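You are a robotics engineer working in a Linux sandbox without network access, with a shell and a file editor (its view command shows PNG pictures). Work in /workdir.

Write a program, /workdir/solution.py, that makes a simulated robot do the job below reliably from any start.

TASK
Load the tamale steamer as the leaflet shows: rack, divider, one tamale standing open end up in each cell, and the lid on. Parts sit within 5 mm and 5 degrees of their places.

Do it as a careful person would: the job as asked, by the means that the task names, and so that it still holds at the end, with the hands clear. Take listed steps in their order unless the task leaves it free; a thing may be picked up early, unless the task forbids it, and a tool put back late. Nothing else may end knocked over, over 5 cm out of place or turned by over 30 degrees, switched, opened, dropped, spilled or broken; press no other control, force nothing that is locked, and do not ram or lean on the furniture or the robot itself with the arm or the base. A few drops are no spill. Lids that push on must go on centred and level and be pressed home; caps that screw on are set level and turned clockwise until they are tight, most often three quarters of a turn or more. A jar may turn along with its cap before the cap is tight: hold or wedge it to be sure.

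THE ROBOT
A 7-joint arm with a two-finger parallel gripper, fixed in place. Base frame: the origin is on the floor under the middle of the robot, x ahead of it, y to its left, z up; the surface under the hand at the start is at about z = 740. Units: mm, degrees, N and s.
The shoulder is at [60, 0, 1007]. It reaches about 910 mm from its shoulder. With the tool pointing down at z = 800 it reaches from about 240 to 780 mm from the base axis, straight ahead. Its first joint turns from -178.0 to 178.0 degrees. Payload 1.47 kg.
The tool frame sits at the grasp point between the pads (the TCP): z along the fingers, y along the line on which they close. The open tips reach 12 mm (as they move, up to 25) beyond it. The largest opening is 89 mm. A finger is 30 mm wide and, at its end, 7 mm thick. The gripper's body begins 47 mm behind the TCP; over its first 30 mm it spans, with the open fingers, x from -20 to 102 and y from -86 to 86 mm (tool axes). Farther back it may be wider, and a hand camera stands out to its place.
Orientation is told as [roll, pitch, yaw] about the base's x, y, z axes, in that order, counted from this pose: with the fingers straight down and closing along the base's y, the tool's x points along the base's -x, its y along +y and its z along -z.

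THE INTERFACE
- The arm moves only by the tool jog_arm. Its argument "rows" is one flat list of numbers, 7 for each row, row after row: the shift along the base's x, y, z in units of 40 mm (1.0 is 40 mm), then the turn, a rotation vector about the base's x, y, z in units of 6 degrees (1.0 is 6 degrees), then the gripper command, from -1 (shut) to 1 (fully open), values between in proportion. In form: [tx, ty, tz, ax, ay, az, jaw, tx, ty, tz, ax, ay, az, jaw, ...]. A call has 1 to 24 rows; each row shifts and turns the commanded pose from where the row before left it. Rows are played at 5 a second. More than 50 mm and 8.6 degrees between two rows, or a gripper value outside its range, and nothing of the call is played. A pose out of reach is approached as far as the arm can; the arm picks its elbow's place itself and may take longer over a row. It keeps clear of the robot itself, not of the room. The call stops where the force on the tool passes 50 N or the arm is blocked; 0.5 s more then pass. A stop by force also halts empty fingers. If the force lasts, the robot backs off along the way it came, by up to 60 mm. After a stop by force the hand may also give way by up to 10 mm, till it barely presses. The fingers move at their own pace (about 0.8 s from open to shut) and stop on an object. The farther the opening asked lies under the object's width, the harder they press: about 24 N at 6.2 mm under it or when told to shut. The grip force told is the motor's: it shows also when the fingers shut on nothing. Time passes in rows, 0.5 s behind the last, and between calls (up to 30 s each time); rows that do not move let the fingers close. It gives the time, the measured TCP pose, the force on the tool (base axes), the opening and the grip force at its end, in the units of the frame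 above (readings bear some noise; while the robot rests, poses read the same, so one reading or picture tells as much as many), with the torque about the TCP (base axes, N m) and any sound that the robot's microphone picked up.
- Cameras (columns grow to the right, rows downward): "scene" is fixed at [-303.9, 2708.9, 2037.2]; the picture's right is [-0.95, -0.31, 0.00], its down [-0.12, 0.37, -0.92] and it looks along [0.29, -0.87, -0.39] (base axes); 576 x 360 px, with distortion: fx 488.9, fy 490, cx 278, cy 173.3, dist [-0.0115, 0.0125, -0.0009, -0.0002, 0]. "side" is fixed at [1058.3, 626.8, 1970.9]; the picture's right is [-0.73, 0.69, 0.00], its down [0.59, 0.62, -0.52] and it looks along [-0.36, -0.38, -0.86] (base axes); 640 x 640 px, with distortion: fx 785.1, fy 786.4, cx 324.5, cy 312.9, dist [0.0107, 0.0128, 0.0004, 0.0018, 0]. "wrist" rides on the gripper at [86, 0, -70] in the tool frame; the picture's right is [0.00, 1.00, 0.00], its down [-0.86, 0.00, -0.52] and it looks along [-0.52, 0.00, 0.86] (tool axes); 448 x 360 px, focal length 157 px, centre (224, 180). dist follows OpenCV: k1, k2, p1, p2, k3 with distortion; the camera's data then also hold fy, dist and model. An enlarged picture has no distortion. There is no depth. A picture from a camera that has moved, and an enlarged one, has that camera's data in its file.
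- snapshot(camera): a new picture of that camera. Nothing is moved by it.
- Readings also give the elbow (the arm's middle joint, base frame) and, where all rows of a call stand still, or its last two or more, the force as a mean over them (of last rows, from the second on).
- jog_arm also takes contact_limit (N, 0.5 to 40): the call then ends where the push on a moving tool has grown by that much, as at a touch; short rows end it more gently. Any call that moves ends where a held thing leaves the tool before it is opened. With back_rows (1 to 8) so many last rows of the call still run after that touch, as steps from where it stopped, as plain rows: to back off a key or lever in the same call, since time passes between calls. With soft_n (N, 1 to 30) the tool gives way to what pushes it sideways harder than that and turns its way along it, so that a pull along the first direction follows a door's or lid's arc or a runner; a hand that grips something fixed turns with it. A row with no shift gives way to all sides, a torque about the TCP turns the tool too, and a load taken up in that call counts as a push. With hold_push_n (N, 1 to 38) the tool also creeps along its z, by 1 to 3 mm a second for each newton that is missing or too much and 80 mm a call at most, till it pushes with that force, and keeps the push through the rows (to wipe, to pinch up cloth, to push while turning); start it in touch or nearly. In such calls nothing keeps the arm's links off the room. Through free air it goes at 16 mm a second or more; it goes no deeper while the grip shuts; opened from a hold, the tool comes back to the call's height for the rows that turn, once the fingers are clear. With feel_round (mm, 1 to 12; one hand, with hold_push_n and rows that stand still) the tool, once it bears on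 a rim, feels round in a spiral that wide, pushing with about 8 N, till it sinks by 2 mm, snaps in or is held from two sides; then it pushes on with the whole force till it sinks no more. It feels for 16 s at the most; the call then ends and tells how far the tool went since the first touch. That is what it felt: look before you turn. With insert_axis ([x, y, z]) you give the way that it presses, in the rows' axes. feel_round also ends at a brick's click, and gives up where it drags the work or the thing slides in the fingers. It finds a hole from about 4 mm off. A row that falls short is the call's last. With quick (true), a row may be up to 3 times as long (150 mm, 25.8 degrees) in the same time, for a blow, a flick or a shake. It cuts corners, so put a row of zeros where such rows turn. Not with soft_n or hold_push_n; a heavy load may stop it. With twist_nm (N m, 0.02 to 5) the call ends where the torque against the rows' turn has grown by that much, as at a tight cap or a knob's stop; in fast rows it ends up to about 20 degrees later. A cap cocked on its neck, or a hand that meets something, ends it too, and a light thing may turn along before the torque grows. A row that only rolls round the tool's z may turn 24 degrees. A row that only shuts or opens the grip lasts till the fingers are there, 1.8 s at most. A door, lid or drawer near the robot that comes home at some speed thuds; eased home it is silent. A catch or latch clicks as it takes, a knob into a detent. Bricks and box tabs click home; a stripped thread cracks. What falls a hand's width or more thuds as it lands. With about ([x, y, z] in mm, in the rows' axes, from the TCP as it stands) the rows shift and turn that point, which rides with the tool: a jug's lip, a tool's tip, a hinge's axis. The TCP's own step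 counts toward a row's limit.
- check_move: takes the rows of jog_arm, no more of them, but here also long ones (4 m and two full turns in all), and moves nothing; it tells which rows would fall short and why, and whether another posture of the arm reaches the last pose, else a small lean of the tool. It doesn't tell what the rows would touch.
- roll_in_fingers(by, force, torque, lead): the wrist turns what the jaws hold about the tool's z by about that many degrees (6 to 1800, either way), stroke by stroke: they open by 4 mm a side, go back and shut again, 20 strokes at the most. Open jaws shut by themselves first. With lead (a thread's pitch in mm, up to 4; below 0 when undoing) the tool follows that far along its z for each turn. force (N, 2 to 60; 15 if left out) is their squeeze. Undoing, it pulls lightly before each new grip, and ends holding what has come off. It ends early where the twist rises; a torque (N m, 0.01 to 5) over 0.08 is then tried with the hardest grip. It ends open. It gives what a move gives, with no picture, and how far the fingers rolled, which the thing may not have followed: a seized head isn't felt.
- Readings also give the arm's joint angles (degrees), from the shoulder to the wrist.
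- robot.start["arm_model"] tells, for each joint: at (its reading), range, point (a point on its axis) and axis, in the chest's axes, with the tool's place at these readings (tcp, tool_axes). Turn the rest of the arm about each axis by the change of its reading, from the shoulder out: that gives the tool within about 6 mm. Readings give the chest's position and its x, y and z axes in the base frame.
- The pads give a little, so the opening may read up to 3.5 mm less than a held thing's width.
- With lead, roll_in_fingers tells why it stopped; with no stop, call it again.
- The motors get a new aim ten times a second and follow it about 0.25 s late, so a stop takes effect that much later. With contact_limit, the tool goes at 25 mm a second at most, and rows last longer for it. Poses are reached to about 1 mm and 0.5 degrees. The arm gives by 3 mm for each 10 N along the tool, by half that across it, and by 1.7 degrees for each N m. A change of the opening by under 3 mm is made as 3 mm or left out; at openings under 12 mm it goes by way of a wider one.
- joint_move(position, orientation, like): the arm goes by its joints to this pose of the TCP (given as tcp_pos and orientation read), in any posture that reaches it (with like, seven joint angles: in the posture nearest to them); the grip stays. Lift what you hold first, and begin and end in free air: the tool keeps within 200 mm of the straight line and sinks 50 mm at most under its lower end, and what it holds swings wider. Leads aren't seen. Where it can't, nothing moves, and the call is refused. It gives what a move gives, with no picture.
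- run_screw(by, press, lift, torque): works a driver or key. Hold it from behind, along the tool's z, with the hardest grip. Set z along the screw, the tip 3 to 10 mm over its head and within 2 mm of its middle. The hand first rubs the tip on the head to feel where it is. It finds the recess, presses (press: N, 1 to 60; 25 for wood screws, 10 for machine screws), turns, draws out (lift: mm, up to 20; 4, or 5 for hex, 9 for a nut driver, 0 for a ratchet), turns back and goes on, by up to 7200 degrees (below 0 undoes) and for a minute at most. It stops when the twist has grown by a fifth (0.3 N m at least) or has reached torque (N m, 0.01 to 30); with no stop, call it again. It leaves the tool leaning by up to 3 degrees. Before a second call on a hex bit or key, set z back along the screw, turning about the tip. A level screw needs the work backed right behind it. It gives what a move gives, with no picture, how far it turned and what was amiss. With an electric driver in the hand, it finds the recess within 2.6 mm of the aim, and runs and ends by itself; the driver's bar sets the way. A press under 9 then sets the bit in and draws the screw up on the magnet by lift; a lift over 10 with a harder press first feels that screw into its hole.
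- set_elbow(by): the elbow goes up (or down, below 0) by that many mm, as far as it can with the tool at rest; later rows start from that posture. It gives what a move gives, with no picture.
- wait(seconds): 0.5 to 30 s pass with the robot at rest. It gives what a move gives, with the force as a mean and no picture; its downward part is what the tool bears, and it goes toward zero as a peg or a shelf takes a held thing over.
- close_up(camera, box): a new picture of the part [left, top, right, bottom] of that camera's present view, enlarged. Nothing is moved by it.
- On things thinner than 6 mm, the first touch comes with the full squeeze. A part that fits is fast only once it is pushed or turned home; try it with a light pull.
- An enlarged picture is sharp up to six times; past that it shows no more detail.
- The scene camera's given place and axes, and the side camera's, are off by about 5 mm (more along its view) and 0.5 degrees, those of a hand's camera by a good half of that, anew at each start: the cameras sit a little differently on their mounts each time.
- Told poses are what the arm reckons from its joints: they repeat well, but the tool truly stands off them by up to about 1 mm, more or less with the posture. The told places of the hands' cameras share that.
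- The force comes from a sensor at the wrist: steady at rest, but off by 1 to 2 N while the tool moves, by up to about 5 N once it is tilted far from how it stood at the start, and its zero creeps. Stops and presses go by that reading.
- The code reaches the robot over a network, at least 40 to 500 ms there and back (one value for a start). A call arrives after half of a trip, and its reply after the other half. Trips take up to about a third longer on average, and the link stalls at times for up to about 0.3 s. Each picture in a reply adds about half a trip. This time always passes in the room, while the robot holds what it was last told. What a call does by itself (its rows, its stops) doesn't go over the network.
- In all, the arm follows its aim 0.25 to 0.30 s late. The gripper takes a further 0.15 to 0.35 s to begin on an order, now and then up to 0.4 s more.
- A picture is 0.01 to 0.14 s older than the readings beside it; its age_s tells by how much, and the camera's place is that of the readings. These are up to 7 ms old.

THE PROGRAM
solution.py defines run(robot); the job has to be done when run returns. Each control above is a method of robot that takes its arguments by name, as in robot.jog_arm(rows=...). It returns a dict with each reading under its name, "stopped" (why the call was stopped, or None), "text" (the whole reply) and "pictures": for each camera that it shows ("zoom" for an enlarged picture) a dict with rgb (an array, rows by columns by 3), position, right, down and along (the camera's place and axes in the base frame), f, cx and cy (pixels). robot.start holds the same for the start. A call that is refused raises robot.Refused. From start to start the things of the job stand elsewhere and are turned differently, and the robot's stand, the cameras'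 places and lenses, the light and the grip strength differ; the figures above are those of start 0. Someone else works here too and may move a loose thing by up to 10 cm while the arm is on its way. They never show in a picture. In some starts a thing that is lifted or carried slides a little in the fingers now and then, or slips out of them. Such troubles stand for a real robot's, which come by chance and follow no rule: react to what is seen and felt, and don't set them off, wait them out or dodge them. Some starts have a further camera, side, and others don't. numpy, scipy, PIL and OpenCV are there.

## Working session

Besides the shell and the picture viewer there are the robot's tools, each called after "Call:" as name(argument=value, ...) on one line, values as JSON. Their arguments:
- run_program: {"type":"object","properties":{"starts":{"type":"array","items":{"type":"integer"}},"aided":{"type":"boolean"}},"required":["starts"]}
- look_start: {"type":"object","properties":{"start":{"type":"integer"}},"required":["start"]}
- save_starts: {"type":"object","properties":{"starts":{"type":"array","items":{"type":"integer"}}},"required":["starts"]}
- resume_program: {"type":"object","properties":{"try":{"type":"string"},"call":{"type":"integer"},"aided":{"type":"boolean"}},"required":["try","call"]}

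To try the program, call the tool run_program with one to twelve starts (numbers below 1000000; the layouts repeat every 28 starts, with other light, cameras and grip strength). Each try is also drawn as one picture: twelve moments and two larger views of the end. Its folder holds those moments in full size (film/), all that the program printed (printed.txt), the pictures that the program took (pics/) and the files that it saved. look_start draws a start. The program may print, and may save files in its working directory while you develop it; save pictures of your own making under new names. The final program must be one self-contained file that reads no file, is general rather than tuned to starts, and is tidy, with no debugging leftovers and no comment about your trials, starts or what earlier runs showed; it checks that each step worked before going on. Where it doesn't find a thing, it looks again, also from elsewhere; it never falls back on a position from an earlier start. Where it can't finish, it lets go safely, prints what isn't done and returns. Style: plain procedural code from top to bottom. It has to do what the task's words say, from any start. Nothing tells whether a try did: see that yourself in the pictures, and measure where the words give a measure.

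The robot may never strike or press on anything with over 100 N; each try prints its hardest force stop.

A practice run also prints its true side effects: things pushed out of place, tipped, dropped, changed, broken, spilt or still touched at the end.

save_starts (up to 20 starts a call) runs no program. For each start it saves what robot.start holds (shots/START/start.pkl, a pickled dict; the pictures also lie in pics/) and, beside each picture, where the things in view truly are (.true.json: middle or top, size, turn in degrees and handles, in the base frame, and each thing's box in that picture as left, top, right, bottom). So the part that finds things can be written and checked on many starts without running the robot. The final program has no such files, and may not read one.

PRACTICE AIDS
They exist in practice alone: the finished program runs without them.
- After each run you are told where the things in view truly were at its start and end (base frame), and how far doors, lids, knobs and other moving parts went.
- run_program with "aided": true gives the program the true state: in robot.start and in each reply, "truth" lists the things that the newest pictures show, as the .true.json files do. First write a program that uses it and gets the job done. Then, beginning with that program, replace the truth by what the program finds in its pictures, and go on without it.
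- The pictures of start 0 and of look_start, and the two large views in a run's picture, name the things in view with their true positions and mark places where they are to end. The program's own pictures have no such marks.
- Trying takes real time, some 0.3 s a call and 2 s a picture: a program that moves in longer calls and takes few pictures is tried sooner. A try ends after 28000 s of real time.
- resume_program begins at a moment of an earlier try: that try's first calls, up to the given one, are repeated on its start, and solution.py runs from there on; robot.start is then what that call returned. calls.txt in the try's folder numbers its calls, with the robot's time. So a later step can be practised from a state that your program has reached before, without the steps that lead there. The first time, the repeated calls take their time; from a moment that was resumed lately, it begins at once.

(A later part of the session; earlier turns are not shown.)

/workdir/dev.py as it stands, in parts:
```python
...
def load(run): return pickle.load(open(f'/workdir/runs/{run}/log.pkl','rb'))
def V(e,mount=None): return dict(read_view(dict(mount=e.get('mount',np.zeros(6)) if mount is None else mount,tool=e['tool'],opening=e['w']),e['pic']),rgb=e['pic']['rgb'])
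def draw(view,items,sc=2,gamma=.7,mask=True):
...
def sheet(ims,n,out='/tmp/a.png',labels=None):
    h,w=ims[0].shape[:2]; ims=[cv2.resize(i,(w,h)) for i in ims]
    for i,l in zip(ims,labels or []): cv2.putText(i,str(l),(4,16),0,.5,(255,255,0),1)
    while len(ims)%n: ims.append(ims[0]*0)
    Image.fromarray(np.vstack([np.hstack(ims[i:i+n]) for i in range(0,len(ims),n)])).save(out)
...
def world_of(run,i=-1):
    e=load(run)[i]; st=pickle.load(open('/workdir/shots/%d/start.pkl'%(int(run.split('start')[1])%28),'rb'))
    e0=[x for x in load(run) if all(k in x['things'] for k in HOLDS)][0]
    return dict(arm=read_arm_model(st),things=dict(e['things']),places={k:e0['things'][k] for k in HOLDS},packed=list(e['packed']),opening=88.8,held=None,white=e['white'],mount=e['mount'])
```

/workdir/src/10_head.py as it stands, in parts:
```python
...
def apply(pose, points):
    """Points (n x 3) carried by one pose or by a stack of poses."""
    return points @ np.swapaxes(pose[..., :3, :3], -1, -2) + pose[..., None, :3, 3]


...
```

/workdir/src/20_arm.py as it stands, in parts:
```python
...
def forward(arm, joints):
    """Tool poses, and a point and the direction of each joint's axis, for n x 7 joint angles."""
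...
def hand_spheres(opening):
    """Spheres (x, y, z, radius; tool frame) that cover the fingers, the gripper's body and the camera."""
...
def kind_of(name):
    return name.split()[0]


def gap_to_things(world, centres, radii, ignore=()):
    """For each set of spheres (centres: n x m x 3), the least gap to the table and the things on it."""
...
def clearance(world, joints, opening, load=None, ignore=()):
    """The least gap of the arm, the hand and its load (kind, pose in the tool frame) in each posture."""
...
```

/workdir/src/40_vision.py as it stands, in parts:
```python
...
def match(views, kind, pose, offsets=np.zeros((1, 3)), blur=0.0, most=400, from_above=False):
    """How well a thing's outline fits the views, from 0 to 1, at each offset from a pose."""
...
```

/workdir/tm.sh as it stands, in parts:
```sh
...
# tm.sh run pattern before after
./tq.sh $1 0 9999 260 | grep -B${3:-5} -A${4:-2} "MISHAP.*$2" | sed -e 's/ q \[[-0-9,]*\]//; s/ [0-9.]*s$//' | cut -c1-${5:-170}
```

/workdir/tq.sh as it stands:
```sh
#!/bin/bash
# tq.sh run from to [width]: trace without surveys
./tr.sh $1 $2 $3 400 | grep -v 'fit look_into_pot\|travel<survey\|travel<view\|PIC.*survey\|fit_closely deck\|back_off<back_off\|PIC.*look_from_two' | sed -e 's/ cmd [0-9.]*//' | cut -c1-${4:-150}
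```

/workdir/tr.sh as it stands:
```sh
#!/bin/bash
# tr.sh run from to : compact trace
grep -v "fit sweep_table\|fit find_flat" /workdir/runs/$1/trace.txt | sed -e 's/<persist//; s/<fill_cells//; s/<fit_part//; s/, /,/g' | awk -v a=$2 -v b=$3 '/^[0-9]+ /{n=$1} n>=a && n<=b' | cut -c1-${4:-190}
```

```bash
cd /workdir && ./tq.sh 020_start32 0 9999 260 | sed -e 's/ q \[[-0-9,]*\]//; s/ [0-9.]*s$//; s/<pick_up//; s/<move//; s/<put_down//' | awk '/MISHAP/{c++} {a[NR]=$0; if(c>=1 && !s) s=NR} c==8&&!e{e=NR} END{for(i=s-3;i<=e+12;i++) print a[i]}' | grep -v "PIC\|set_opening<pick\|inspect_pot\|jog<travel " | cut -c1-150 | head -150
```

```text
152 276.4 travel [429.0,476.5,881.5] [-0.5,-19.9,173.7] F [0.4,-0.7,-1.5] w 45.2 4.8 
153 279.9 travel [411.7,454.6,918.9] [-11.7,69.4,129.9] F [0.0,-0.2,-1.2] w 45.2 4.7 
154 280.8 travel [409.1,455.3,867.4] [-0.8,70.3,141.9] F [0.3,0.1,0.2] w 42.4 0.1 
MISHAP the tamale slipped out of the fingers
    plan tamale 9 ([381.0,451.0,809.0],'tilt',0,'lean',70)
168 307.9 travel [333.1,514.7,857.3] [-0.4,-20.1,-37.3] F [0.4,0.2,0.1] w 88.8 0.0 
    fit inspect tamale q 0.58 [358.9,492.8,768.9] err [-1.1,-0.2,0.9] yaw 180.0 tilt 90.3/90
    plan tamale 9 ([381.0,451.0,809.0],'tilt',0,'lean',70)
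171 311.6 set_opening [330.4,514.7,857.7] [0.0,-20.6,-36.9] F [0.1,-0.2,-0.1] w 68.8 0.1 
172 315.5 jog<take_hold [352.4,497.5,782.5] [-0.1,-20.6,-37.0] F [0.2,-0.1,0.2] w 68.8 0.1 
    fit inspect tamale q 0.55 [358.4,493.2,769.8] err [-1.6,0.2,1.8] yaw -179.8 tilt 90.4/90
174 317.7 set_opening<pinch_gently<take_hold [352.1,497.6,783.0] [0.0,-20.6,-36.9] F [0.3,0.2,0.5] w 45.2 4.9 
175 319.2 jog [352.3,497.7,832.6] [-0.2,-20.4,-36.9] F [-0.3,0.2,-1.0] w 45.2 5.0 
176 322.1 travel [377.3,481.8,831.5] [44.3,-6.8,-135.1] F [0.2,0.0,-0.8] w 45.2 4.5 
177 325.0 travel [373.8,462.5,867.3] [0.0,70.0,122.9] F [0.2,-0.1,-1.0] w 45.2 5.1 
    fit inspect_grip tamale q 0.45 [380.7,451.2,858.9] err [-1.3,1.2,0.9] yaw -0.1 tilt 0.4/1
    fit inspect_grip tamale q 0.46 [380.5,451.6,859.7] err [-1.5,1.6,1.7] yaw -0.2 tilt 1.1/1
180 328.9 jog<lower [373.8,461.8,823.8] [0.3,69.5,122.7] F [0.2,-0.1,-0.8] w 45.2 4.1 
181 331.2 jog<lower [374.5,462.2,817.9] [0.3,69.5,122.7] F [0.4,-0.1,0.5] w 45.2 4.6 stopped in row 8: the force on the tool changed by as much a
182 333.2 set_opening<let_go [374.5,462.2,817.9] [0.3,69.5,122.6] F [0.4,0.0,0.2] w 76.8 0.0 
183 335.1 jog<let_go [374.1,461.8,907.7] [0.4,69.5,122.8] F [0.2,-0.2,-0.2] w 76.8 0.0 
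    plan tamale 9 ([466.0,190.0,827.0],'tilt',0,'lean',0)
184 336.3 travel [369.4,456.0,959.2] [-6.4,67.7,114.2] F [0.2,-0.3,-0.1] w 76.8 0.1 
185 339.2 travel [370.7,437.0,975.1] [0.0,-0.2,-147.5] F [0.1,-0.2,0.2] w 76.8 0.0 
186 340.3 travel [380.7,450.9,934.2] [0.0,-0.2,-147.6] F [0.3,-0.1,0.3] w 76.8 0.1 
    fit inspect tamale q 0.60 [380.9,449.4,809.0] err [-1.1,0.4,0.0] yaw 0.5 tilt 0.0/0
    plan tamale 9 ([466.0,190.0,827.0],'tilt',0,'lean',0)
189 343.4 set_opening [380.7,450.1,934.3] [0.0,-0.2,-147.6] F [0.4,-0.1,0.3] w 62.8 0.1 
190 347.3 jog<take_hold [380.8,449.5,853.8] [0.0,-0.2,-147.6] F [0.1,0.1,0.4] w 62.8 0.0 
    fit inspect tamale q 0.47 [379.8,449.3,809.0] err [-2.2,0.3,0.0] yaw 1.6 tilt 0.0/0
192 349.6 set_opening<pinch_gently<take_hold [380.9,449.4,853.9] [0.0,-0.2,-147.6] F [0.3,0.1,0.3] w 30.4 5.7 
193 351.1 jog [380.8,449.1,904.2] [0.0,-0.2,-147.6] F [0.3,0.0,-1.2] w 30.4 5.2 
194 354.0 travel<come_alongside [557.7,254.6,1019.4] [0.0,0.2,-72.6] F [0.1,0.1,-0.9] w 30.4 5.7 
195 355.6 travel [466.1,189.6,1018.8] [0.0,0.2,-72.7] F [0.3,0.0,-0.9] w 30.4 5.4 
    fit inspect_grip tamale q 0.53 [465.0,189.8,974.5] err [-1.0,-1.2,0.5] yaw 0.3 tilt 1.1/0
    fit inspect_grip tamale q 0.54 [464.7,190.0,974.7] err [-1.3,-1.0,0.7] yaw 0.3 tilt 1.1/0
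199 363.6 jog<lower [466.4,190.7,878.2] [-0.2,-1.0,-72.7] F [0.3,0.2,-0.6] w 30.4 6.2 
200 365.8 jog<lower [466.8,191.3,871.9] [-0.2,-0.9,-72.7] F [0.1,0.0,0.7] w 30.4 5.2 stopped in row 8: the force on the tool changed by as much a
201 367.6 set_opening<let_go [466.8,191.3,871.9] [-0.2,-0.9,-72.7] F [0.1,0.0,0.3] w 43.2 0.1 
202 369.7 jog<let_go [466.5,190.8,961.9] [-0.2,-0.9,-72.7] F [0.1,0.0,0.0] w 43.2 0.1 
    fit inspect tamale q 0.42 [465.8,189.6,827.0] err [-1.2,-1.4,-0.0] yaw -0.1 tilt 0.0/0
    plan tamale 12 ([564.0,306.0,809.0],'tilt',0,'lean',70)
204 373.9 travel [596.7,343.5,857.6] [0.3,-19.8,172.7] F [0.5,-0.2,0.2] w 43.2 0.1 
    fit inspect tamale q 0.66 [560.3,346.5,767.8] err [0.3,-0.5,-0.2] yaw 0.4 tilt 89.8/90
    plan tamale 12 ([564.0,306.0,809.0],'tilt',0,'lean',70)
207 377.5 set_opening [594.7,342.4,856.3] [0.4,-19.9,172.2] F [0.4,0.0,0.1] w 69.2 0.0 
208 381.4 jog<take_hold [568.6,346.0,781.5] [0.4,-19.9,172.2] F [0.4,-0.1,0.1] w 69.2 0.1 
    fit inspect tamale q 0.59 [559.6,346.9,768.1] err [-0.4,-0.1,0.1] yaw 0.6 tilt 89.6/90
210 383.6 set_opening<pinch_gently<take_hold [568.9,345.8,781.7] [0.3,-19.9,172.2] F [0.3,0.0,0.6] w 45.2 4.1 
211 385.1 jog [568.1,345.4,831.5] [0.4,-19.9,172.2] F [0.0,-0.1,-1.4] w 45.2 3.8 
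212 388.7 travel [559.1,317.6,917.2] [-13.3,70.0,129.3] F [0.3,-0.2,-1.0] w 45.2 4.0 
213 389.7 travel [553.3,315.1,867.1] [-0.2,70.2,142.4] F [0.2,0.0,-1.0] w 45.2 4.3 
    fit inspect_grip tamale q 0.37 [563.3,306.3,857.8] err [-0.7,0.3,0.8] yaw -0.4 tilt 0.1/0
    fit inspect_grip tamale q 0.55 [562.8,305.8,856.4] err [-1.2,-0.2,-0.6] yaw -0.4 tilt 0.1/0
216 393.7 jog<lower [554.1,315.9,826.6] [-0.2,70.2,142.4] F [0.1,0.2,-0.8] w 45.2 3.7 
217 396.3 jog<lower [554.6,315.0,818.4] [-0.2,70.2,142.4] F [0.3,-0.1,0.5] w 45.2 3.8 stopped in row 10: the force on the tool changed by as much 
218 398.5 set_opening<let_go [554.6,315.0,818.4] [-0.2,70.2,142.4] F [0.1,-0.1,0.2] w 76.8 0.1 
219 400.4 jog<let_go [554.1,315.6,908.7] [-0.2,70.1,142.4] F [0.3,0.1,0.3] w 76.8 0.0 
    plan tamale 12 ([425.0,152.0,827.0],'tilt',0,'lean',0)
220 401.6 travel [557.0,315.3,958.2] [-13.4,70.1,128.9] F [0.5,0.1,0.0] w 76.8 0.2 
221 404.0 travel [541.7,265.5,933.7] [33.7,16.0,-173.9] F [0.2,-0.1,0.3] w 76.8 0.1 
222 406.4 travel [549.1,297.4,978.4] [0.0,-0.2,-127.4] F [0.2,0.1,0.1] w 76.8 0.0 
223 407.4 travel [564.0,305.8,934.4] [0.1,-0.1,-127.4] F [0.4,0.0,0.4] w 77.2 0.1 
    fit inspect tamale q 0.55 [565.3,305.8,809.0] err [0.3,-1.2,0.0] yaw -0.4 tilt 0.0/0
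    plan tamale 12 ([425.0,152.0,827.0],'tilt',0,'lean',0)
226 410.8 set_opening [565.5,305.5,934.1] [0.1,-0.1,-127.5] F [0.2,-0.1,0.3] w 62.8 0.0 
227 414.7 jog<take_hold [565.3,305.8,854.0] [0.1,-0.1,-127.4] F [0.3,-0.4,0.5] w 63.2 0.0 
    fit inspect tamale q 0.47 [563.9,304.6,809.0] err [-1.1,-2.4,0.0] yaw -1.0 tilt 0.0/0
229 416.9 set_opening<pinch_gently<take_hold [564.8,306.3,854.2] [0.1,0.0,-127.5] F [0.2,-0.1,0.4] w 30.4 4.9 
230 418.4 jog [565.2,306.2,903.8] [0.0,-0.1,-127.5] F [0.2,0.1,-1.3] w 30.4 5.1 
231 420.7 travel<come_alongside [557.4,254.7,1019.4] [0.1,0.0,158.7] F [0.2,0.0,-1.0] w 30.4 5.2 
232 422.3 travel [425.3,151.9,1019.4] [0.0,0.2,158.8] F [0.5,0.0,-0.7] w 30.4 4.5 
    fit inspect_grip tamale q 0.59 [425.2,151.0,974.6] err [-1.8,-0.0,0.6] yaw -0.2 tilt 0.9/0
    fit inspect_grip tamale q 0.61 [425.1,150.9,974.5] err [-1.9,-0.1,0.5] yaw -0.2 tilt 1.1/0
236 430.4 jog<lower [426.2,152.6,878.6] [0.2,-0.6,158.8] F [0.4,-0.2,-0.8] w 30.4 5.1 
237 432.7 jog<lower [426.4,152.8,872.6] [0.2,-0.6,158.8] F [0.2,-0.1,0.5] w 30.4 5.2 stopped in row 8: the force on the tool changed by as much a
238 434.6 set_opening<let_go [426.4,152.8,872.6] [0.2,-0.6,158.8] F [0.2,-0.2,0.4] w 43.2 0.2 
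239 436.7 jog<let_go [426.2,152.8,963.1] [0.2,-0.6,158.8] F [0.4,-0.2,0.1] w 43.2 0.0 
    fit inspect tamale q 0.55 [425.6,150.9,827.0] err [-0.4,-1.1,-0.0] yaw 0.0 tilt 0.0/0
    plan tamale 8 ([421.0,446.0,809.0],'tilt',0,'lean',80)
241 440.5 travel [591.1,423.9,861.4] [0.4,-10.0,172.5] F [0.4,-0.2,0.3] w 43.2 0.0 
    fit inspect tamale q 0.63 [570.6,423.8,768.2] err [0.6,-0.2,0.2] yaw 0.4 tilt 89.9/90
    plan tamale 8 ([421.0,446.0,809.0],'tilt',0,'lean',80)
244 444.4 set_opening [589.5,421.6,861.2] [0.1,-9.6,172.5] F [0.1,-0.1,0.1] w 69.2 0.0 
245 448.2 jog<take_hold [575.5,423.6,782.3] [0.1,-9.6,172.5] F [0.3,0.1,0.3] w 69.2 0.1 
    fit inspect tamale q 0.63 [569.6,424.1,768.3] err [-0.4,0.1,0.3] yaw 0.5 tilt 89.9/90
247 450.5 set_opening<pinch_gently<take_hold [575.7,423.5,782.8] [0.1,-9.6,172.5] F [0.2,0.2,0.7] w 45.2 4.0 
248 452.0 jog [575.3,423.2,832.7] [0.1,-9.6,172.5] F [0.0,-0.2,-0.7] w 45.2 4.1 
249 453.8 travel [566.7,417.6,884.7] [0.0,-9.5,173.0] F [0.3,-0.1,-0.6] w 45.2 3.2 
250 458.1 travel [406.8,449.6,864.6] [0.3,80.0,162.9] F [0.0,0.0,-1.0] w 45.2 3.3 
    fit inspect_grip tamale q 0.47 [420.1,444.9,858.3] err [-0.9,-0.1,-0.7] yaw 0.6 tilt 0.5/0
    fit inspect_grip tamale q 0.48 [420.3,444.8,857.8] err [-0.7,-0.2,-1.2] yaw 0.6 tilt 0.7/0
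253 461.9 jog<lower [407.8,450.3,822.3] [-0.5,80.7,162.1] F [0.1,0.1,-0.6] w 45.2 3.5 
254 464.3 jog<lower [407.9,449.7,814.8] [-0.4,80.7,162.2] F [0.5,0.2,0.5] w 45.2 3.7 stopped in row 9: the force on the tool changed by as much a
255 466.4 set_opening<let_go [407.8,449.7,814.8] [-0.5,80.8,162.2] F [0.1,0.1,0.4] w 76.8 0.0 
256 468.5 jog<let_go [407.6,449.6,904.4] [-0.3,80.7,162.3] F [0.2,0.0,0.2] w 76.8 0.1 
    plan tamale 8 ([430.0,97.0,827.0],'tilt',0,'lean',0)
257 469.8 travel [410.1,453.4,953.1] [-28.1,79.7,134.5] F [0.0,0.2,0.1] w 76.8 0.0 
258 472.2 travel [411.7,380.0,944.4] [40.2,16.2,-154.7] F [0.1,0.1,0.3] w 76.8 0.0 
259 474.7 travel [397.0,415.4,1018.1] [0.2,-0.1,-107.4] F [0.1,-0.2,0.1] w 76.8 0.0 
260 475.8 travel [421.3,445.1,934.0] [0.1,-0.3,-107.6] F [0.2,0.0,-0.1] w 76.8 0.1 
    fit inspect tamale q 0.53 [422.1,444.1,809.0] err [0.1,-0.9,0.0] yaw 0.2 tilt 0.0/0
    plan tamale 8 ([430.0,97.0,827.0],'tilt',0,'lean',0)
263 479.2 set_opening [422.0,444.2,934.0] [0.2,-0.2,-107.5] F [0.1,-0.1,0.5] w 62.8 0.2 
264 483.1 jog<take_hold [422.4,444.1,853.7] [0.1,-0.2,-107.5] F [0.2,-0.1,0.6] w 62.8 0.1 
    fit inspect tamale q 0.46 [421.7,443.3,809.0] err [-0.3,-1.7,0.0] yaw -2.7 tilt 0.0/0
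266 485.1 set_opening<pinch_gently<take_hold [422.2,443.9,854.2] [0.2,-0.1,-107.5] F [0.1,0.1,0.8] w 30.4 5.1 
267 486.6 jog [421.9,443.4,904.5] [0.1,-0.2,-107.5] F [0.0,-0.1,-0.7] w 30.4 5.0 
268 488.7 travel<come_alongside [557.1,254.8,1020.2] [0.0,-0.2,-149.6] F [0.1,0.1,-0.7] w 30.4 4.5 
269 491.2 travel [430.8,96.6,1019.4] [0.0,-0.2,-149.6] F [0.3,-0.1,-0.7] w 30.4 4.9 
    fit inspect_grip tamale q 0.55 [430.7,96.3,975.2] err [-0.3,-0.7,1.2] yaw 0.4 tilt 0.6/1
    fit inspect_grip tamale q 0.58 [430.9,96.2,975.3] err [-0.1,-0.8,1.3] yaw 0.4 tilt 0.7/1
273 499.2 jog<lower [430.5,97.5,878.4] [0.1,-0.7,-149.6] F [0.3,0.1,-0.6] w 30.4 4.8 
274 501.3 jog<lower [430.8,97.4,872.3] [0.1,-0.7,-149.6] F [0.1,0.0,0.8] w 30.4 4.8 stopped in row 7: the force on the tool changed by as much a
275 503.1 set_opening<let_go [430.8,97.5,872.3] [0.1,-0.7,-149.6] F [0.1,0.0,0.6] w 43.2 0.0 
276 505.3 jog<let_go [430.8,97.5,962.9] [0.1,-0.6,-149.6] F [0.1,-0.1,0.4] w 43.2 0.0 
    fit inspect tamale q 0.53 [429.8,97.4,827.0] err [-0.2,-0.6,-0.0] yaw 0.4 tilt 0.0/0
    plan tamale 10 ([436.0,565.0,809.0],'tilt',0,'lean',80)
278 510.3 travel [461.2,557.3,862.1] [0.1,-9.7,172.6] F [0.1,0.1,0.4] w 43.2 0.0 
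    fit inspect tamale q 0.65 [439.0,559.3,768.2] err [-0.0,-0.7,0.2] yaw 0.4 tilt 89.8/90
    plan tamale 10 ([436.0,565.0,809.0],'tilt',0,'lean',80)
281 514.8 set_opening [458.1,556.8,861.5] [0.1,-9.7,172.1] F [0.2,0.0,0.4] w 77.2 0.0 
282 518.7 jog<take_hold [444.9,558.8,782.5] [0.1,-9.7,172.1] F [0.2,0.0,0.5] w 77.2 0.1 
    fit inspect tamale q 0.63 [438.2,559.7,768.2] err [-0.8,-0.3,0.2] yaw 0.5 tilt 89.9/90
284 520.9 set_opening<pinch_gently<take_hold [444.8,558.8,782.6] [0.1,-9.7,172.6] F [0.2,0.2,0.8] w 45.2 3.6 
285 522.4 jog [444.6,558.9,831.7] [0.1,-9.7,172.6] F [0.3,-0.1,-0.9] w 45.2 3.6 
286 524.2 travel [437.9,551.7,883.6] [0.1,-9.7,173.4] F [0.1,-0.2,-0.5] w 45.2 3.6 
287 527.6 travel [425.3,574.3,921.3] [-26.8,79.0,135.3] F [0.0,0.1,0.3] w 43.2 0.1 the held thing left the tool; the commanded pose is now the  heard:
MISHAP the tamale slipped out of the fingers
    plan tamale 15 ([457.0,341.0,770.0],'tilt',90,'lean',100)
301 555.9 travel [569.7,504.7,861.6] [0.0,9.7,173.2] F [0.2,0.3,0.3] w 88.4 0.1 
    fit inspect tamale q 0.69 [580.8,501.1,768.4] err [0.8,-0.9,0.4] yaw 0.4 tilt 89.9/90
    plan tamale 15 ([402.0,388.0,770.0],'tilt',90,'lean',100)
303 560.3 travel [569.3,502.8,861.4] [9.9,0.1,-97.3] F [0.2,0.2,0.5] w 88.4 0.0 
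304 563.0 travel [567.7,502.4,860.9] [-0.1,-10.0,-7.6] F [0.0,0.3,0.2] w 88.4 0.2 
305 564.7 set_opening [567.7,502.6,861.4] [0.0,-10.1,-7.5] F [0.2,0.3,0.5] w 77.5 0.1 
306 569.3 jog<take_hold [581.6,501.0,782.9] [0.0,-10.1,-7.5] F [0.3,0.0,0.4] w 77.5 0.1 
    fit inspect tamale q 0.56 [580.6,501.2,768.6] err [0.6,-0.8,0.6] yaw 0.5 tilt 89.6/90
308 571.6 set_opening<pinch_gently<take_hold [581.7,501.0,782.9] [0.1,-10.1,-7.5] F [0.1,-0.2,2.5] w 45.2 4.9 
309 573.1 jog [580.8,500.6,832.2] [0.1,-10.1,-7.5] F [0.2,0.0,-0.8] w 44.8 4.4 
310 575.3 travel [402.6,388.3,834.6] [0.1,-10.2,-7.4] F [0.3,0.1,-0.6] w 44.8 4.7 
    fit inspect_grip tamale q 0.41 [402.4,388.0,819.9] err [1.4,0.0,-0.1] yaw -0.4 tilt 89.6/90
    fit inspect_grip tamale q 0.46 [403.7,387.6,819.1] err [2.7,-0.4,-0.9] yaw -0.4 tilt 89.6/90
313 579.1 jog<lower [401.3,388.7,792.5] [0.0,-10.1,-7.5] F [0.1,0.3,-0.5] w 44.8 5.3 
314 581.8 jog<lower [401.4,389.1,782.6] [0.0,-10.1,-7.5] F [0.1,0.2,0.4] w 44.8 4.8 stopped in row 10: the force on the tool changed by as much 
315 583.8 set_opening<let_go [401.4,389.1,782.6] [0.0,-10.1,-7.5] F [0.1,0.1,0.5] w 76.5 0.0 
316 585.6 jog<let_go [401.3,389.2,872.6] [-0.1,-9.8,-7.5] F [0.2,-0.1,0.1] w 76.5 0.0 
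    plan tamale 15 ([415.0,407.0,809.0],'tilt',0,'lean',70)
317 589.0 travel [425.9,378.3,861.1] [-4.2,-3.5,-99.3] F [0.1,-0.1,0.3] w 76.5 0.1 
318 591.3 travel [437.2,383.4,858.8] [0.0,-20.0,172.3] F [0.3,0.1,0.2] w 76.5 0.1 
```

```bash
cd /workdir && ./tq.sh 020_start32 340 590 260 | sed -e 's/ q \[[-0-9,]*\]//; s/ [0-9.]*s$//; s/<pick_up//; s/<move//; s/<put_down//; s/ F \[[^]]*\]//' | grep -v "PIC\|set_opening<pick\|inspect_pot\|jog<travel " | grep -B7 -A2 MISHAP | cut -c1-135
```

```text
364 678.9 set_opening<pinch_gently<take_hold [414.5,651.8,770.7] [-0.1,-20.3,130.5] w 44.4 3.3 
365 680.8 set_opening<pinch_gently<take_hold [414.5,652.0,769.7] [-0.1,-20.3,130.5] w 69.2 0.1 
366 682.7 set_opening<pinch_gently<take_hold [414.5,652.0,769.8] [-0.1,-20.3,130.6] w 44.0 3.2 
367 684.7 set_opening<pinch_gently<take_hold [414.5,652.0,769.8] [-0.1,-20.3,130.6] w 69.6 0.1 
368 686.6 set_opening<pinch_gently<take_hold [414.5,652.1,769.9] [-0.1,-20.3,130.6] w 43.2 5.2 
369 688.1 jog [414.7,652.3,820.2] [-0.2,-20.3,130.6] w 43.2 4.9 
370 joint_move REFUSED it found no way there; nothing moved
MISHAP it found no way there; nothing moved
    fit inspect_grip tamale q 0.15 [413.1,654.0,806.6] err [-0.9,1.0,-0.4] yaw 179.6 tilt 89.7/90
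    fit inspect_grip tamale q 0.42 [411.3,656.1,806.7] err [-2.7,3.1,-0.3] yaw 179.6 tilt 100.5/90
--
    plan tamale 22 ([430.0,363.0,770.0],'tilt',90,'lean',110)
398 737.4 travel [432.0,628.8,845.2] [0.2,-20.0,132.8] w 88.4 0.0 
399 739.3 set_opening [432.5,628.7,845.4] [0.2,-20.0,132.8] w 61.6 0.2 
400 743.2 jog<take_hold [413.7,648.1,770.2] [0.3,-20.0,132.8] w 61.6 0.1 
    fit inspect tamale q 0.43 [407.9,654.4,756.4] err [-7.1,3.4,-0.6] yaw -179.0 tilt 89.6/91
402 744.9 set_opening [414.1,648.0,770.3] [0.2,-20.0,132.8] w 61.6 0.1 
403 746.8 jog [432.4,627.5,845.1] [0.1,-20.0,132.7] w 61.6 0.0 
MISHAP the tamale has moved
    plan tamale 29 ([429.0,364.0,770.0],'tilt',90,'lean',90)
417 773.1 travel [550.6,358.0,966.7] [0.4,4.9,-158.0] w 88.8 0.0 
--
    fit inspect tamale q 0.35 [409.7,390.8,770.5] err [3.7,2.8,1.5] yaw 178.9 tilt 89.9/90
    plan tamale 29 ([415.0,406.0,809.0],'tilt',0,'lean',70)
438 816.0 set_opening [442.9,400.7,859.5] [0.0,-19.9,-163.2] w 76.8 0.0 
439 819.9 jog<take_hold [416.8,392.8,783.9] [0.0,-19.9,-163.2] w 76.8 0.0 
    fit inspect tamale q 0.36 [403.4,388.7,769.9] err [-2.6,0.7,0.9] yaw 178.4 tilt 90.2/90
441 821.6 set_opening [417.1,392.8,784.1] [0.0,-19.9,-163.2] w 76.8 0.1 
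442 823.5 jog [443.1,400.0,859.7] [0.0,-19.9,-163.2] w 76.8 0.0 
MISHAP the tamale has moved
    plan tamale 36 ([414.0,406.0,809.0],'tilt',0,'lean',70)
456 847.0 travel [440.8,401.4,857.3] [0.1,-20.2,-160.8] w 88.8 0.1 
    fit inspect tamale q 0.36 [406.3,389.6,768.3] err [0.3,1.6,-0.7] yaw 179.5 tilt 89.9/90
    plan tamale 36 ([414.0,406.0,809.0],'tilt',0,'lean',70)
459 851.1 set_opening [440.0,399.8,857.6] [-0.6,-19.8,-162.3] w 76.8 0.1 
460 855.0 jog<take_hold [413.8,392.2,782.5] [-0.6,-19.8,-162.3] w 76.8 0.1 
    fit inspect tamale q 0.37 [395.5,386.6,768.4] err [-10.5,-1.4,-0.6] yaw -0.9 tilt 89.9/90
462 856.7 set_opening [414.0,392.0,782.8] [-0.6,-19.8,-162.3] w 76.8 0.1 
463 858.6 jog [440.2,399.6,856.9] [-0.6,-19.8,-162.3] w 76.8 0.1 
MISHAP the tamale has moved
    plan tamale 47 ([425.0,151.0,827.0],'tilt',0,'lean',0)
477 883.3 travel [425.9,150.9,952.0] [0.1,0.1,162.1] w 88.8 0.1 
--
498 922.4 jog<lower [407.7,407.9,821.3] [0.0,56.1,142.8] w 43.2 4.6 stopped in row 16: the force on the tool changed by as much 
499 924.1 jog [407.4,407.9,882.3] [0.2,56.0,142.4] w 43.2 4.5 
    fit inspect_grip tamale q 0.32 [414.0,406.1,858.9] err [-3.0,5.1,-12.1] yaw -17.7 tilt 0.0/14
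    fit inspect_grip tamale q 0.36 [413.8,406.5,845.2] err [-3.2,5.5,-25.8] yaw -17.7 tilt 4.1/14
502 927.9 jog<lower [407.8,408.5,839.5] [0.1,56.1,142.3] w 43.2 4.1 
503 932.0 jog<lower [407.9,408.3,821.2] [0.2,56.1,142.4] w 43.2 4.0 stopped in row 16: the force on the tool changed by as much 
504 933.7 jog [407.5,408.4,881.8] [0.2,56.0,142.5] w 43.2 4.6 
MISHAP the tamale doesn't go down into its place
506 938.3 travel<back_off [429.9,393.6,824.9] [0.5,-33.7,-163.0] w 43.2 4.8 
    fit inspect_grip tamale q 0.32 [406.8,389.6,818.0] err [-12.2,-0.4,4.0] yaw -175.8 tilt 89.3/104
--
    plan tamale 50 ([415.0,406.0,809.0],'tilt',0,'lean',70)
537 987.6 set_opening [449.5,397.8,857.1] [0.0,-19.9,-165.3] w 76.8 0.1 
538 991.5 jog<take_hold [423.2,391.4,782.0] [0.0,-20.0,-165.3] w 76.8 0.0 
    fit inspect tamale q 0.42 [414.8,390.3,768.4] err [-0.2,2.3,-0.6] yaw 178.0 tilt 90.4/90
540 993.7 set_opening<pinch_gently<take_hold [423.2,391.4,782.1] [0.0,-20.0,-165.3] w 43.2 4.1 
541 995.2 jog [422.5,390.8,831.9] [0.0,-19.9,-165.3] w 43.2 4.4 
542 999.0 travel [408.5,394.9,893.7] [-10.7,62.1,130.4] w 40.8 0.1 the held thing left the tool; the commanded pose is now the 
MISHAP the tamale slipped out of the fingers
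    plan tamale 63 ([476.0,65.0,827.0],'tilt',0,'lean',0)
556 1023.0 travel [477.3,64.9,952.5] [0.2,0.0,-95.1] w 88.8 0.0 
```

```bash
cd /workdir && export OMP_NUM_THREADS=1 && cat > /tmp/t.py <<'E'
exec(open('/workdir/dev.py').read())
ims=[];lab=[]
L=load('020_start32')
for e in L:
    if e['tag'].startswith(('inspect<','inspect_grip')) and e['n'] in (360,361,362,363,371,372,373,397,401,436,440,457,461,490,491,492,493,494,495,535,539):
        v=V(e); f=e['fits'][-1]; ims.append(draw(v,[('tamale',f[2])],.9,mask=False)); lab.append(f"{e['n']} {e['tag'][:14]} q{f[3]:.2f} r{f[2][2,1]:.2f}")
sheet(ims[:12],4,labels=lab)
E
python3 /tmp/t.py
```

```text
(no output)
```

View /tmp/a.png

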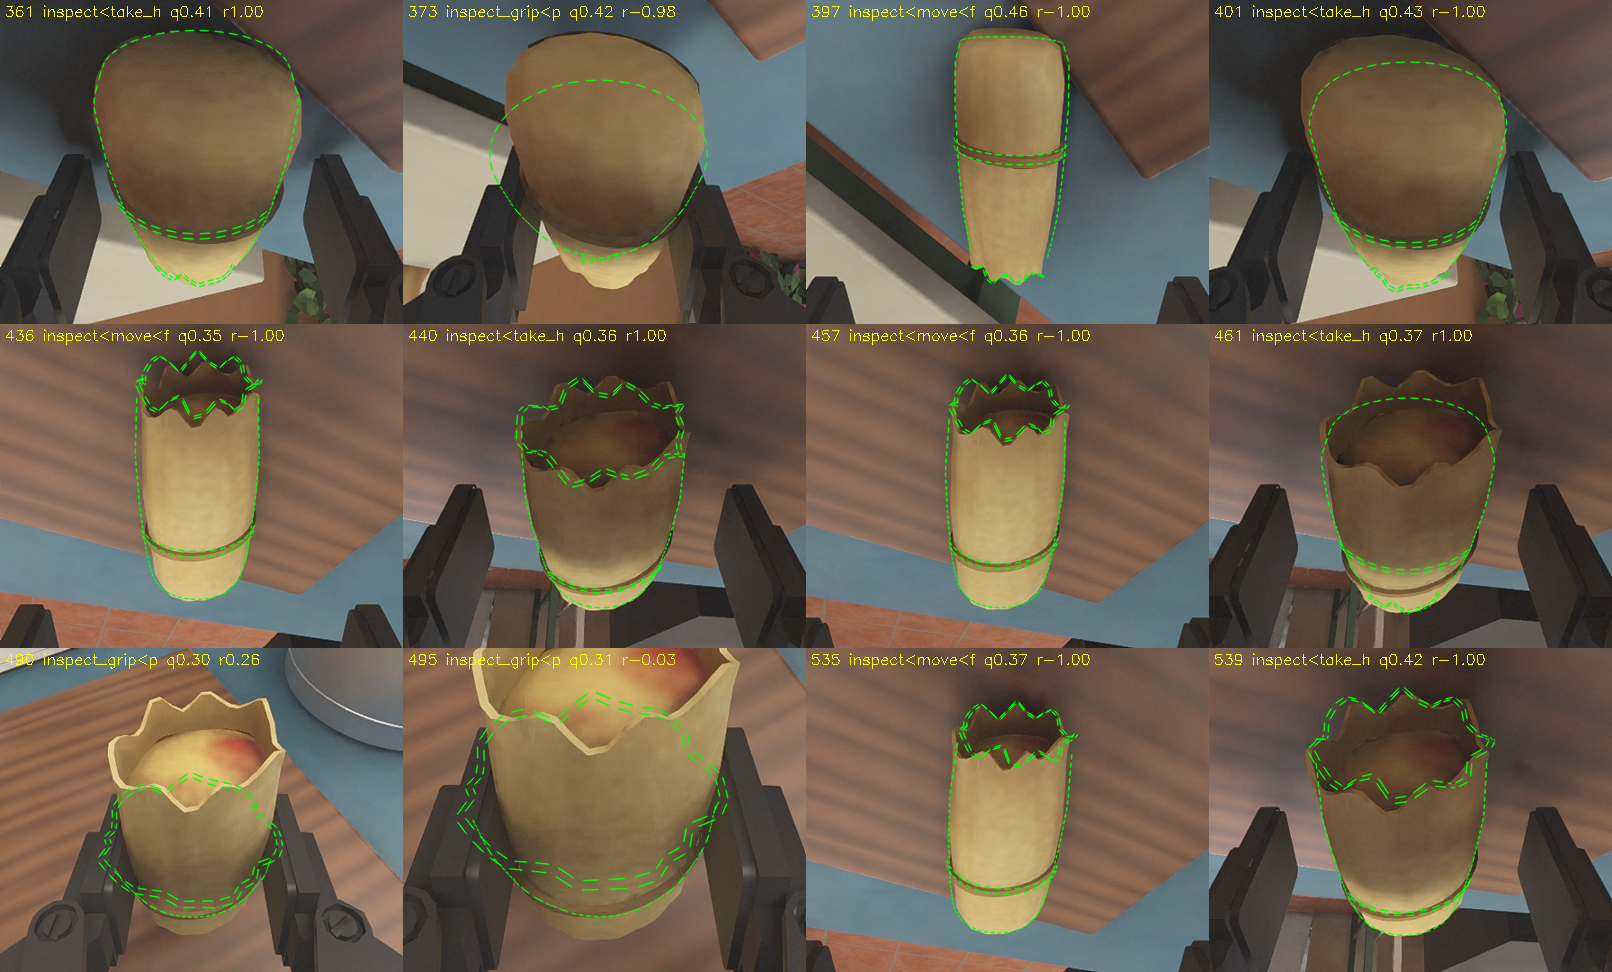

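```bash
cd /workdir && export OMP_NUM_THREADS=1 && cat > pm.py <<'E'
exec(open('/workdir/dev.py').read())
for run in sorted(sum([glob.glob(f'/workdir/runs/{a}*') for a in sys.argv[1:]],[])):
    run=run.split('/')[-1]; L=load(run); last=None
    for e in L:
        s=[np.array(t['centre'][:2]+[t['yaw']]) for t in e['truth'] or [] if t['name'].endswith('pot')]
        if s:
            if last is not None and np.abs(s[0]-last[1]).max()>1.5: print(run,last[0],e['n'],last[1],s[0])
            last=(e['n'],s[0])
E
python3 pm.py 019 020; ./tq.sh 019_start34 186 209 200 | grep -v "fit\|PIC" | sed -e 's/<pick_up//; s/<move//; s/<put_down//' | cut -c1-140
```

```text
019_start34 184 189 [493.  49.  -5.] [485.  43.  -1.]
020_start38 457 464 [456.   0.   1.] [450.  -2.   3.]
186 338.3 jog [579.2,269.0,832.4] [0.1,-20.0,178.7] F [0.2,-0.1,-1.3] w 45.1 4.3 q [23,46,2,71,7,82,23] 
187 342.1 travel [572.2,243.4,912.9] [-14.4,70.6,135.6] F [-0.6,-0.2,-1.1] w 45.1 4.2 q [45,20,1,121,-90,66,143] 
188 343.1 travel [564.9,236.9,867.1] [0.1,70.3,149.1] F [-0.7,0.0,-1.4] w 45.1 5.0 q [45,26,1,120,-90,67,144] 
190 344.5 jog<travel [563.9,236.0,867.7] [0.1,70.2,149.1] F [-0.5,0.0,-1.0] w 45.1 4.8 q [45,25,1,121,-90,66,144] 
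191 346.9 jog<lower [564.0,235.7,824.2] [0.1,70.2,149.1] F [-0.6,0.1,-1.1] w 45.1 4.8 q [45,32,0,119,-92,66,148] 
192 349.1 jog<lower [564.2,235.6,819.0] [0.0,70.2,149.0] F [-0.1,-0.3,0.3] w 45.1 4.3 q [45,32,0,119,-92,66,149] stopped in row 7: the force
193 351.0 set_opening<let_go [564.2,235.6,819.0] [0.0,70.2,149.0] F [-0.3,-0.3,0.1] w 76.7 0.0 q [45,32,0,119,-92,66,149] 
194 352.9 jog<let_go [564.3,235.5,908.6] [0.1,70.2,149.1] F [-0.8,0.0,-0.3] w 76.7 0.0 q [44,20,1,122,-88,67,138] 
    plan tamale 3 ([439.0,83.0,827.0],'tilt',0,'lean',0) 0.2s
195 354.2 travel [568.6,240.4,956.1] [-15.7,70.9,134.2] F [-1.2,-0.3,-0.1] w 76.7 0.1 q [44,15,1,122,-88,67,139] 
196 356.8 travel [556.3,177.8,938.9] [36.9,15.5,-170.0] F [-0.5,-0.4,0.3] w 76.7 0.0 q [31,15,4,109,-44,68,52] 
197 359.4 travel [561.2,222.1,976.2] [-0.1,0.2,-120.6] F [0.3,-0.3,-0.2] w 76.7 0.0 q [21,15,3,97,-1,68,-35] 
198 360.5 travel [577.1,228.7,933.8] [-0.2,0.1,-120.8] F [0.3,0.1,0.0] w 76.7 0.1 q [24,20,-1,97,0,63,-36] 
    plan tamale 3 ([439.0,83.0,827.0],'tilt',0,'lean',0) 0.2s
200 362.1 jog<travel [578.3,228.4,934.2] [-0.1,0.2,-121.7] F [0.4,-0.4,-0.1] w 76.7 0.0 q [24,20,-1,97,1,63,-35] 
201 363.8 set_opening [578.3,228.5,934.3] [-0.1,0.2,-121.7] F [0.5,-0.5,-0.1] w 62.9 0.1 q [24,20,-1,97,1,63,-35] 
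202 367.7 jog<take_hold [578.0,228.3,853.9] [-0.1,0.1,-121.7] F [0.0,0.0,-0.2] w 62.9 0.1 q [24,25,0,103,0,52,-35] 
204 369.9 set_opening<pinch_gently<take_hold [577.9,228.2,854.4] [-0.1,0.2,-121.7] F [0.2,0.2,0.2] w 30.8 4.3 q [24,25,0,103,0,52,-35] 
205 371.4 jog [578.1,228.6,903.5] [-0.1,0.2,-121.7] F [0.7,-0.2,-1.6] w 30.8 4.1 q [24,22,0,100,0,59,-35] 
206 374.1 travel<come_alongside [565.8,176.1,1019.9] [0.0,-0.2,148.9] F [0.6,0.0,-1.4] w 30.8 4.5 q [22,11,-3,94,1,75,50] 
207 375.6 travel [438.8,83.2,1019.5] [-0.2,-0.1,148.8] F [0.0,0.1,-1.4] w 30.8 3.9 q [13,-17,-1,126,0,71,44] 
MISHAP the pot is not where it was
```

```bash
cd /workdir && export OMP_NUM_THREADS=1 && ./tq.sh 020_start38 455 465 200 | grep -v "fit\|PIC" | sed -e 's/<pick_up//; s/<move//; s/<put_down//' | cut -c1-140; cat > clr.py <<'E'
exec(open('/workdir/dev.py').read())
import re,json
def moves(run):
    out=[]
    for l in open(f'/workdir/runs/{run}/trace.txt'):
        m=re.match(r'(\d+) [\d.]+ (\S+) .* w ([\d.]+) .* q (\[[^]]*\])',l)
        if m: out.append((int(m[1]),m[2],float(m[3]),np.array(json.loads(m[4]),float)))
    return out
def parts(w,J,opening):
    tools, points, axes = forward(w["arm"], J); sp=hand_spheres(opening); elbow, wrist = points[:, 3], points[:, 4]
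    links = [wrist, wrist + 55 * axes[:, 5], wrist - 55 * axes[:, 5], wrist - 90 * axes[:, 4], wrist - 180 * axes[:, 4], (elbow + wrist) / 2, elbow]
    C=np.concatenate([apply(tools, sp[:, :3]), np.stack(links, 1)], 1); R=np.r_[sp[:, 3], 50, 46, 46, 60, 55, 55, 70]
    G=np.array([gap_to_things(w,C[:,k:k+1],R[k:k+1],[n for n in w['things'] if n!='pot']+['table']) for k in range(len(R))])
    k,t=np.unravel_index(G.argmin(),G.shape); return round(G.min()),(sp[k].round().tolist() if k<len(sp) else f'link{k-len(sp)}'),t,C[t,k].round()
if __name__=='__main__':
  for run,a,b in (('019_start34',184,189),('020_start38',457,464)):
    L=load(run); i=max(k for k,e in enumerate(L) if e['n']<=a); w=world_of(run,i); M=moves(run); print(w['things']['pot'][:2,3])
    for m0,m1 in zip(M,M[1:]):
        if a<m1[0]<b: print(m1[0],parts(w,np.linspace(m0[3],m1[3],41),m1[2]))
E
python3 clr.py
```

```text
455 895.8 set_opening [596.0,216.3,856.6] [-0.3,-19.9,179.8] F [0.3,-0.3,-0.3] w 69.3 0.1 q [18,44,2,71,6,84,18] 
456 899.7 jog<take_hold [568.0,216.1,782.1] [-0.3,-19.9,179.8] F [0.3,-0.4,-0.4] w 69.6 0.0 q [19,43,2,84,6,71,18] 
458 902.2 set_opening<pinch_gently<take_hold [568.4,216.1,782.5] [-0.3,-19.9,179.8] F [0.5,0.0,0.5] w 44.6 9.3 q [18,43,2,84,6,71,18] 
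459 904.0 set_opening<pinch_gently<take_hold [568.4,215.9,782.2] [-0.1,-19.9,179.9] F [0.5,-0.5,-0.2] w 70.0 0.1 q [19,43,2,84,6,72,18] 
460 906.0 set_opening<pinch_gently<take_hold [568.4,215.9,782.3] [-0.1,-19.9,179.9] F [0.6,-0.5,0.0] w 44.9 7.5 q [19,43,2,84,6,72,18] 
461 907.6 jog [568.2,216.0,831.4] [-0.1,-19.9,179.9] F [0.3,-0.2,-1.5] w 44.9 7.0 q [18,39,2,82,6,77,18] 
462 911.6 travel [563.5,191.6,909.5] [-15.2,70.7,135.8] F [0.6,-1.6,-0.4] w 44.9 6.9 q [42,14,-1,130,-96,63,148] 
463 912.8 travel [556.2,182.7,867.5] [-0.2,69.9,150.0] F [0.2,-1.5,-1.9] w 44.9 6.3 q [41,19,-1,130,-96,63,147] 
465 914.7 jog<travel [555.6,183.6,875.7] [0.4,71.1,150.5] F [0.5,-1.6,-1.4] w 44.9 6.3 q [42,18,-1,130,-96,64,147] 
[493.36  50.04]
185 (76, [0.0, 66.0, -56.0, 10.0], np.int64(0), array([594., 203., 831.]))
186 (76, [0.0, 66.0, -56.0, 10.0], np.int64(0), array([594., 203., 831.]))
187 (25, [-12.0, 26.0, 20.0, 4.0], np.int64(21), array([553., 160., 848.]))
188 (54, [0.0, 66.0, -56.0, 10.0], np.int64(40), array([486., 211., 886.]))
[456.4   -1.37]
458 (92, [0.0, 66.0, -56.0, 10.0], np.int64(40), array([591., 145., 837.]))
459 (87, [0.0, 74.0, -61.0, 10.0], np.int64(0), array([593., 136., 842.]))
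460 (94, [0.0, 66.0, -56.0, 10.0], np.int64(0), array([585., 153., 838.]))
461 (93, [0.0, 66.0, -56.0, 10.0], np.int64(40), array([592., 145., 888.]))
462 (34, [-12.0, 26.0, 20.0, 4.0], np.int64(19), array([542., 101., 849.]))
463 (45, [0.0, 66.0, -56.0, 10.0], np.int64(40), array([480., 149., 889.]))
```

```bash
cd /workdir && export OMP_NUM_THREADS=1 && cat > /tmp/t.py <<'E'
__name__='x'; exec(open('/workdir/clr.py').read())
for run,a,b in (('019_start34',187,189),('020_start38',462,464)):
    L=load(run); i=max(k for k,e in enumerate(L) if e['n']<=b); w=world_of(run,i); M={m[0]:m for m in moves(run)}; e=L[i]; print(e['held'],e['tag'],e['fits'][-1][3],(inv(e['tool'])@e['fits'][-1][2]-e['grip'])[:3].round(2))
    w['things']={'pot':w['things']['pot']}
    J=np.linspace(M[a-1][3],M[a][3],13); T=forward(w['arm'],J)[0]
    print(clearance(w,J,45,('tamale',e['grip']),['table']).round()); print((T@e['grip'])[:,:3,3].round().T)
    print(open(f'/workdir/runs/{run}/calls.txt').read().split('\n')[a-1][:300])
E
python3 /tmp/t.py
```

```text
tamale 3 inspect_grip<put_down<move 0.51003706 [[-0.   -0.01  0.   -1.97]
 [-0.   -0.    0.   -0.26]
 [ 0.    0.    0.01  2.29]]
[77. 61. 49. 40. 35. 26. 21. 22. 29. 40. 50. 58. 65.]
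[[566. 561. 558. 559. 561. 566. 571. 577. 583. 587. 588. 587. 581.]
 [270. 248. 228. 211. 196. 186. 179. 178. 182. 191. 204. 221. 241.]
 [817. 812. 811. 814. 820. 829. 839. 851. 864. 876. 888. 898. 906.]]
187 342.1 s joint_move
tamale 46 inspect_grip<put_down<move 0.456518 [[-0.   -0.02  0.01 -8.69]
 [-0.    0.    0.    0.3 ]
 [-0.    0.01  0.02  3.67]]
[93. 75. 60. 48. 35. 27. 25. 29. 38. 49. 53. 57. 64.]
[[566. 558. 553. 552. 554. 558. 564. 570. 576. 580. 582. 581. 576.]
 [212. 190. 169. 150. 135. 125. 119. 118. 122. 132. 147. 165. 187.]
 [822. 817. 816. 820. 826. 835. 846. 857. 869. 881. 891. 900. 906.]]
462 911.6 s joint_move
```

```bash
cd /workdir && export OMP_NUM_THREADS=1 && cat > /tmp/t.py <<'E'
__name__='x'; exec(open('/workdir/clr.py').read())
out=[]
for run in sorted(glob.glob('/workdir/runs/019_*')+glob.glob('/workdir/runs/020_*')):
    run=run.split('/')[-1]; L=load(run); M=moves(run); w=world_of(run,20)
    for m0,m1 in zip(M,M[1:]):
        if not m1[1].startswith('travel') or np.abs(m1[3]-m0[3])[4]<50: continue
        nx=[e for e in L if e['n']>m1[0]]
        if not nx or 'pot' not in nx[0]['things']: continue
        e=nx[0]; w['things']={'pot':e['things']['pot']}; J=np.linspace(m0[3],m1[3],25)
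        c=clearance(w,J,m1[2],e['held'] and (kind_of(e['held']),e['grip']),['table']); out.append((round(c.min()),run,m1[0],e['held'],(m1[3]-m0[3]).astype(int).tolist()))
for o in sorted(out,key=lambda o:o[0])[:14]: print(o)
E
python3 /tmp/t.py; ls runs/020_start38/film | head -14
```

```text
(6, '019_start40', 76, 'tamale 7', [4, -5, 6, 20, -62, -19, 70])
(7, '020_start38', 87, 'tamale 14', [26, -4, 0, 35, -119, -33, 140])
(8, '019_start28', 97, 'tamale 14', [29, -23, 0, 41, -116, -26, 137])
(10, '020_start29', 76, 'tamale 7', [19, -22, 0, 41, -123, -37, 135])
(14, '019_start40', 77, 'tamale 7', [17, -6, -7, 20, -64, -19, 71])
(16, '019_start28', 154, 'tamale 20', [29, -21, 7, 24, -96, 11, 120])
(16, '019_start34', 75, 'tamale 7', [30, -31, -3, 32, -114, -19, 131])
(16, '020_start38', 152, None, [-9, 33, 4, -46, 76, 61, 108])
(16, '020_start39', 136, 'tamale 13', [30, -31, 3, 39, -102, 0, 127])
(17, '020_start32', 75, 'tamale 7', [23, -33, -1, 34, -125, -26, 117])
(19, '020_start36', 75, 'tamale 7', [10, -14, -4, 29, -69, -26, 74])
(19, '020_start39', 75, 'tamale 7', [9, -7, 0, 21, -66, -21, 73])
(20, '020_start38', 96, None, [-21, 0, -2, -30, 107, 12, -24])
(21, '019_start34', 84, None, [-19, 3, -5, -29, 100, 3, -15])
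00_0s.png
01_45s.png
02_82s.png
03_146s.png
04_204s.png
05_297s.png
06_416s.png
07_580s.png
08_761s.png
09_944s.png
10_1106s.png
11_1239s.png
```

```bash
cd /workdir && export OMP_NUM_THREADS=1 && cat > /tmp/t.py <<'E'
__name__='x'; exec(open('/workdir/clr.py').read())
run='020_start38'; w=world_of(run,20); M={m[0]:m for m in moves(run)}
J=np.linspace(M[461][3],M[462][3],9)[1:]; T=forward(w['arm'],J)[0]
rows=[(p[:3,3].round(1).tolist(),Rotation.from_matrix(p[:3,:3]@np.diag([-1.,1,-1])).as_euler('xyz',degrees=True).round(1).tolist(),j.round(1).tolist()) for p,j in zip(T,J)]
open('/tmp/probe_head.py','w').write(f'ROWS={rows}\n'+'''
def run(robot):
    for p,o,j in ROWS[PICK]:
        r=robot.joint_move(position=p,orientation=o,like=j); s=robot.snapshot(camera="scene")
        print(r["time_s"],r["tcp_pos"],r["joint angles"],r["wrist_force"],r["finger_force"],r["stopped"],[(t["centre"],t["yaw"]) for t in s["truth"] if "pot" in t["name"]])
    print(r["text"])
''')
E
python3 /tmp/t.py; (echo "PICK=slice(None)"; cat /tmp/probe_head.py) > solution.py
```

```text
(no output)
```

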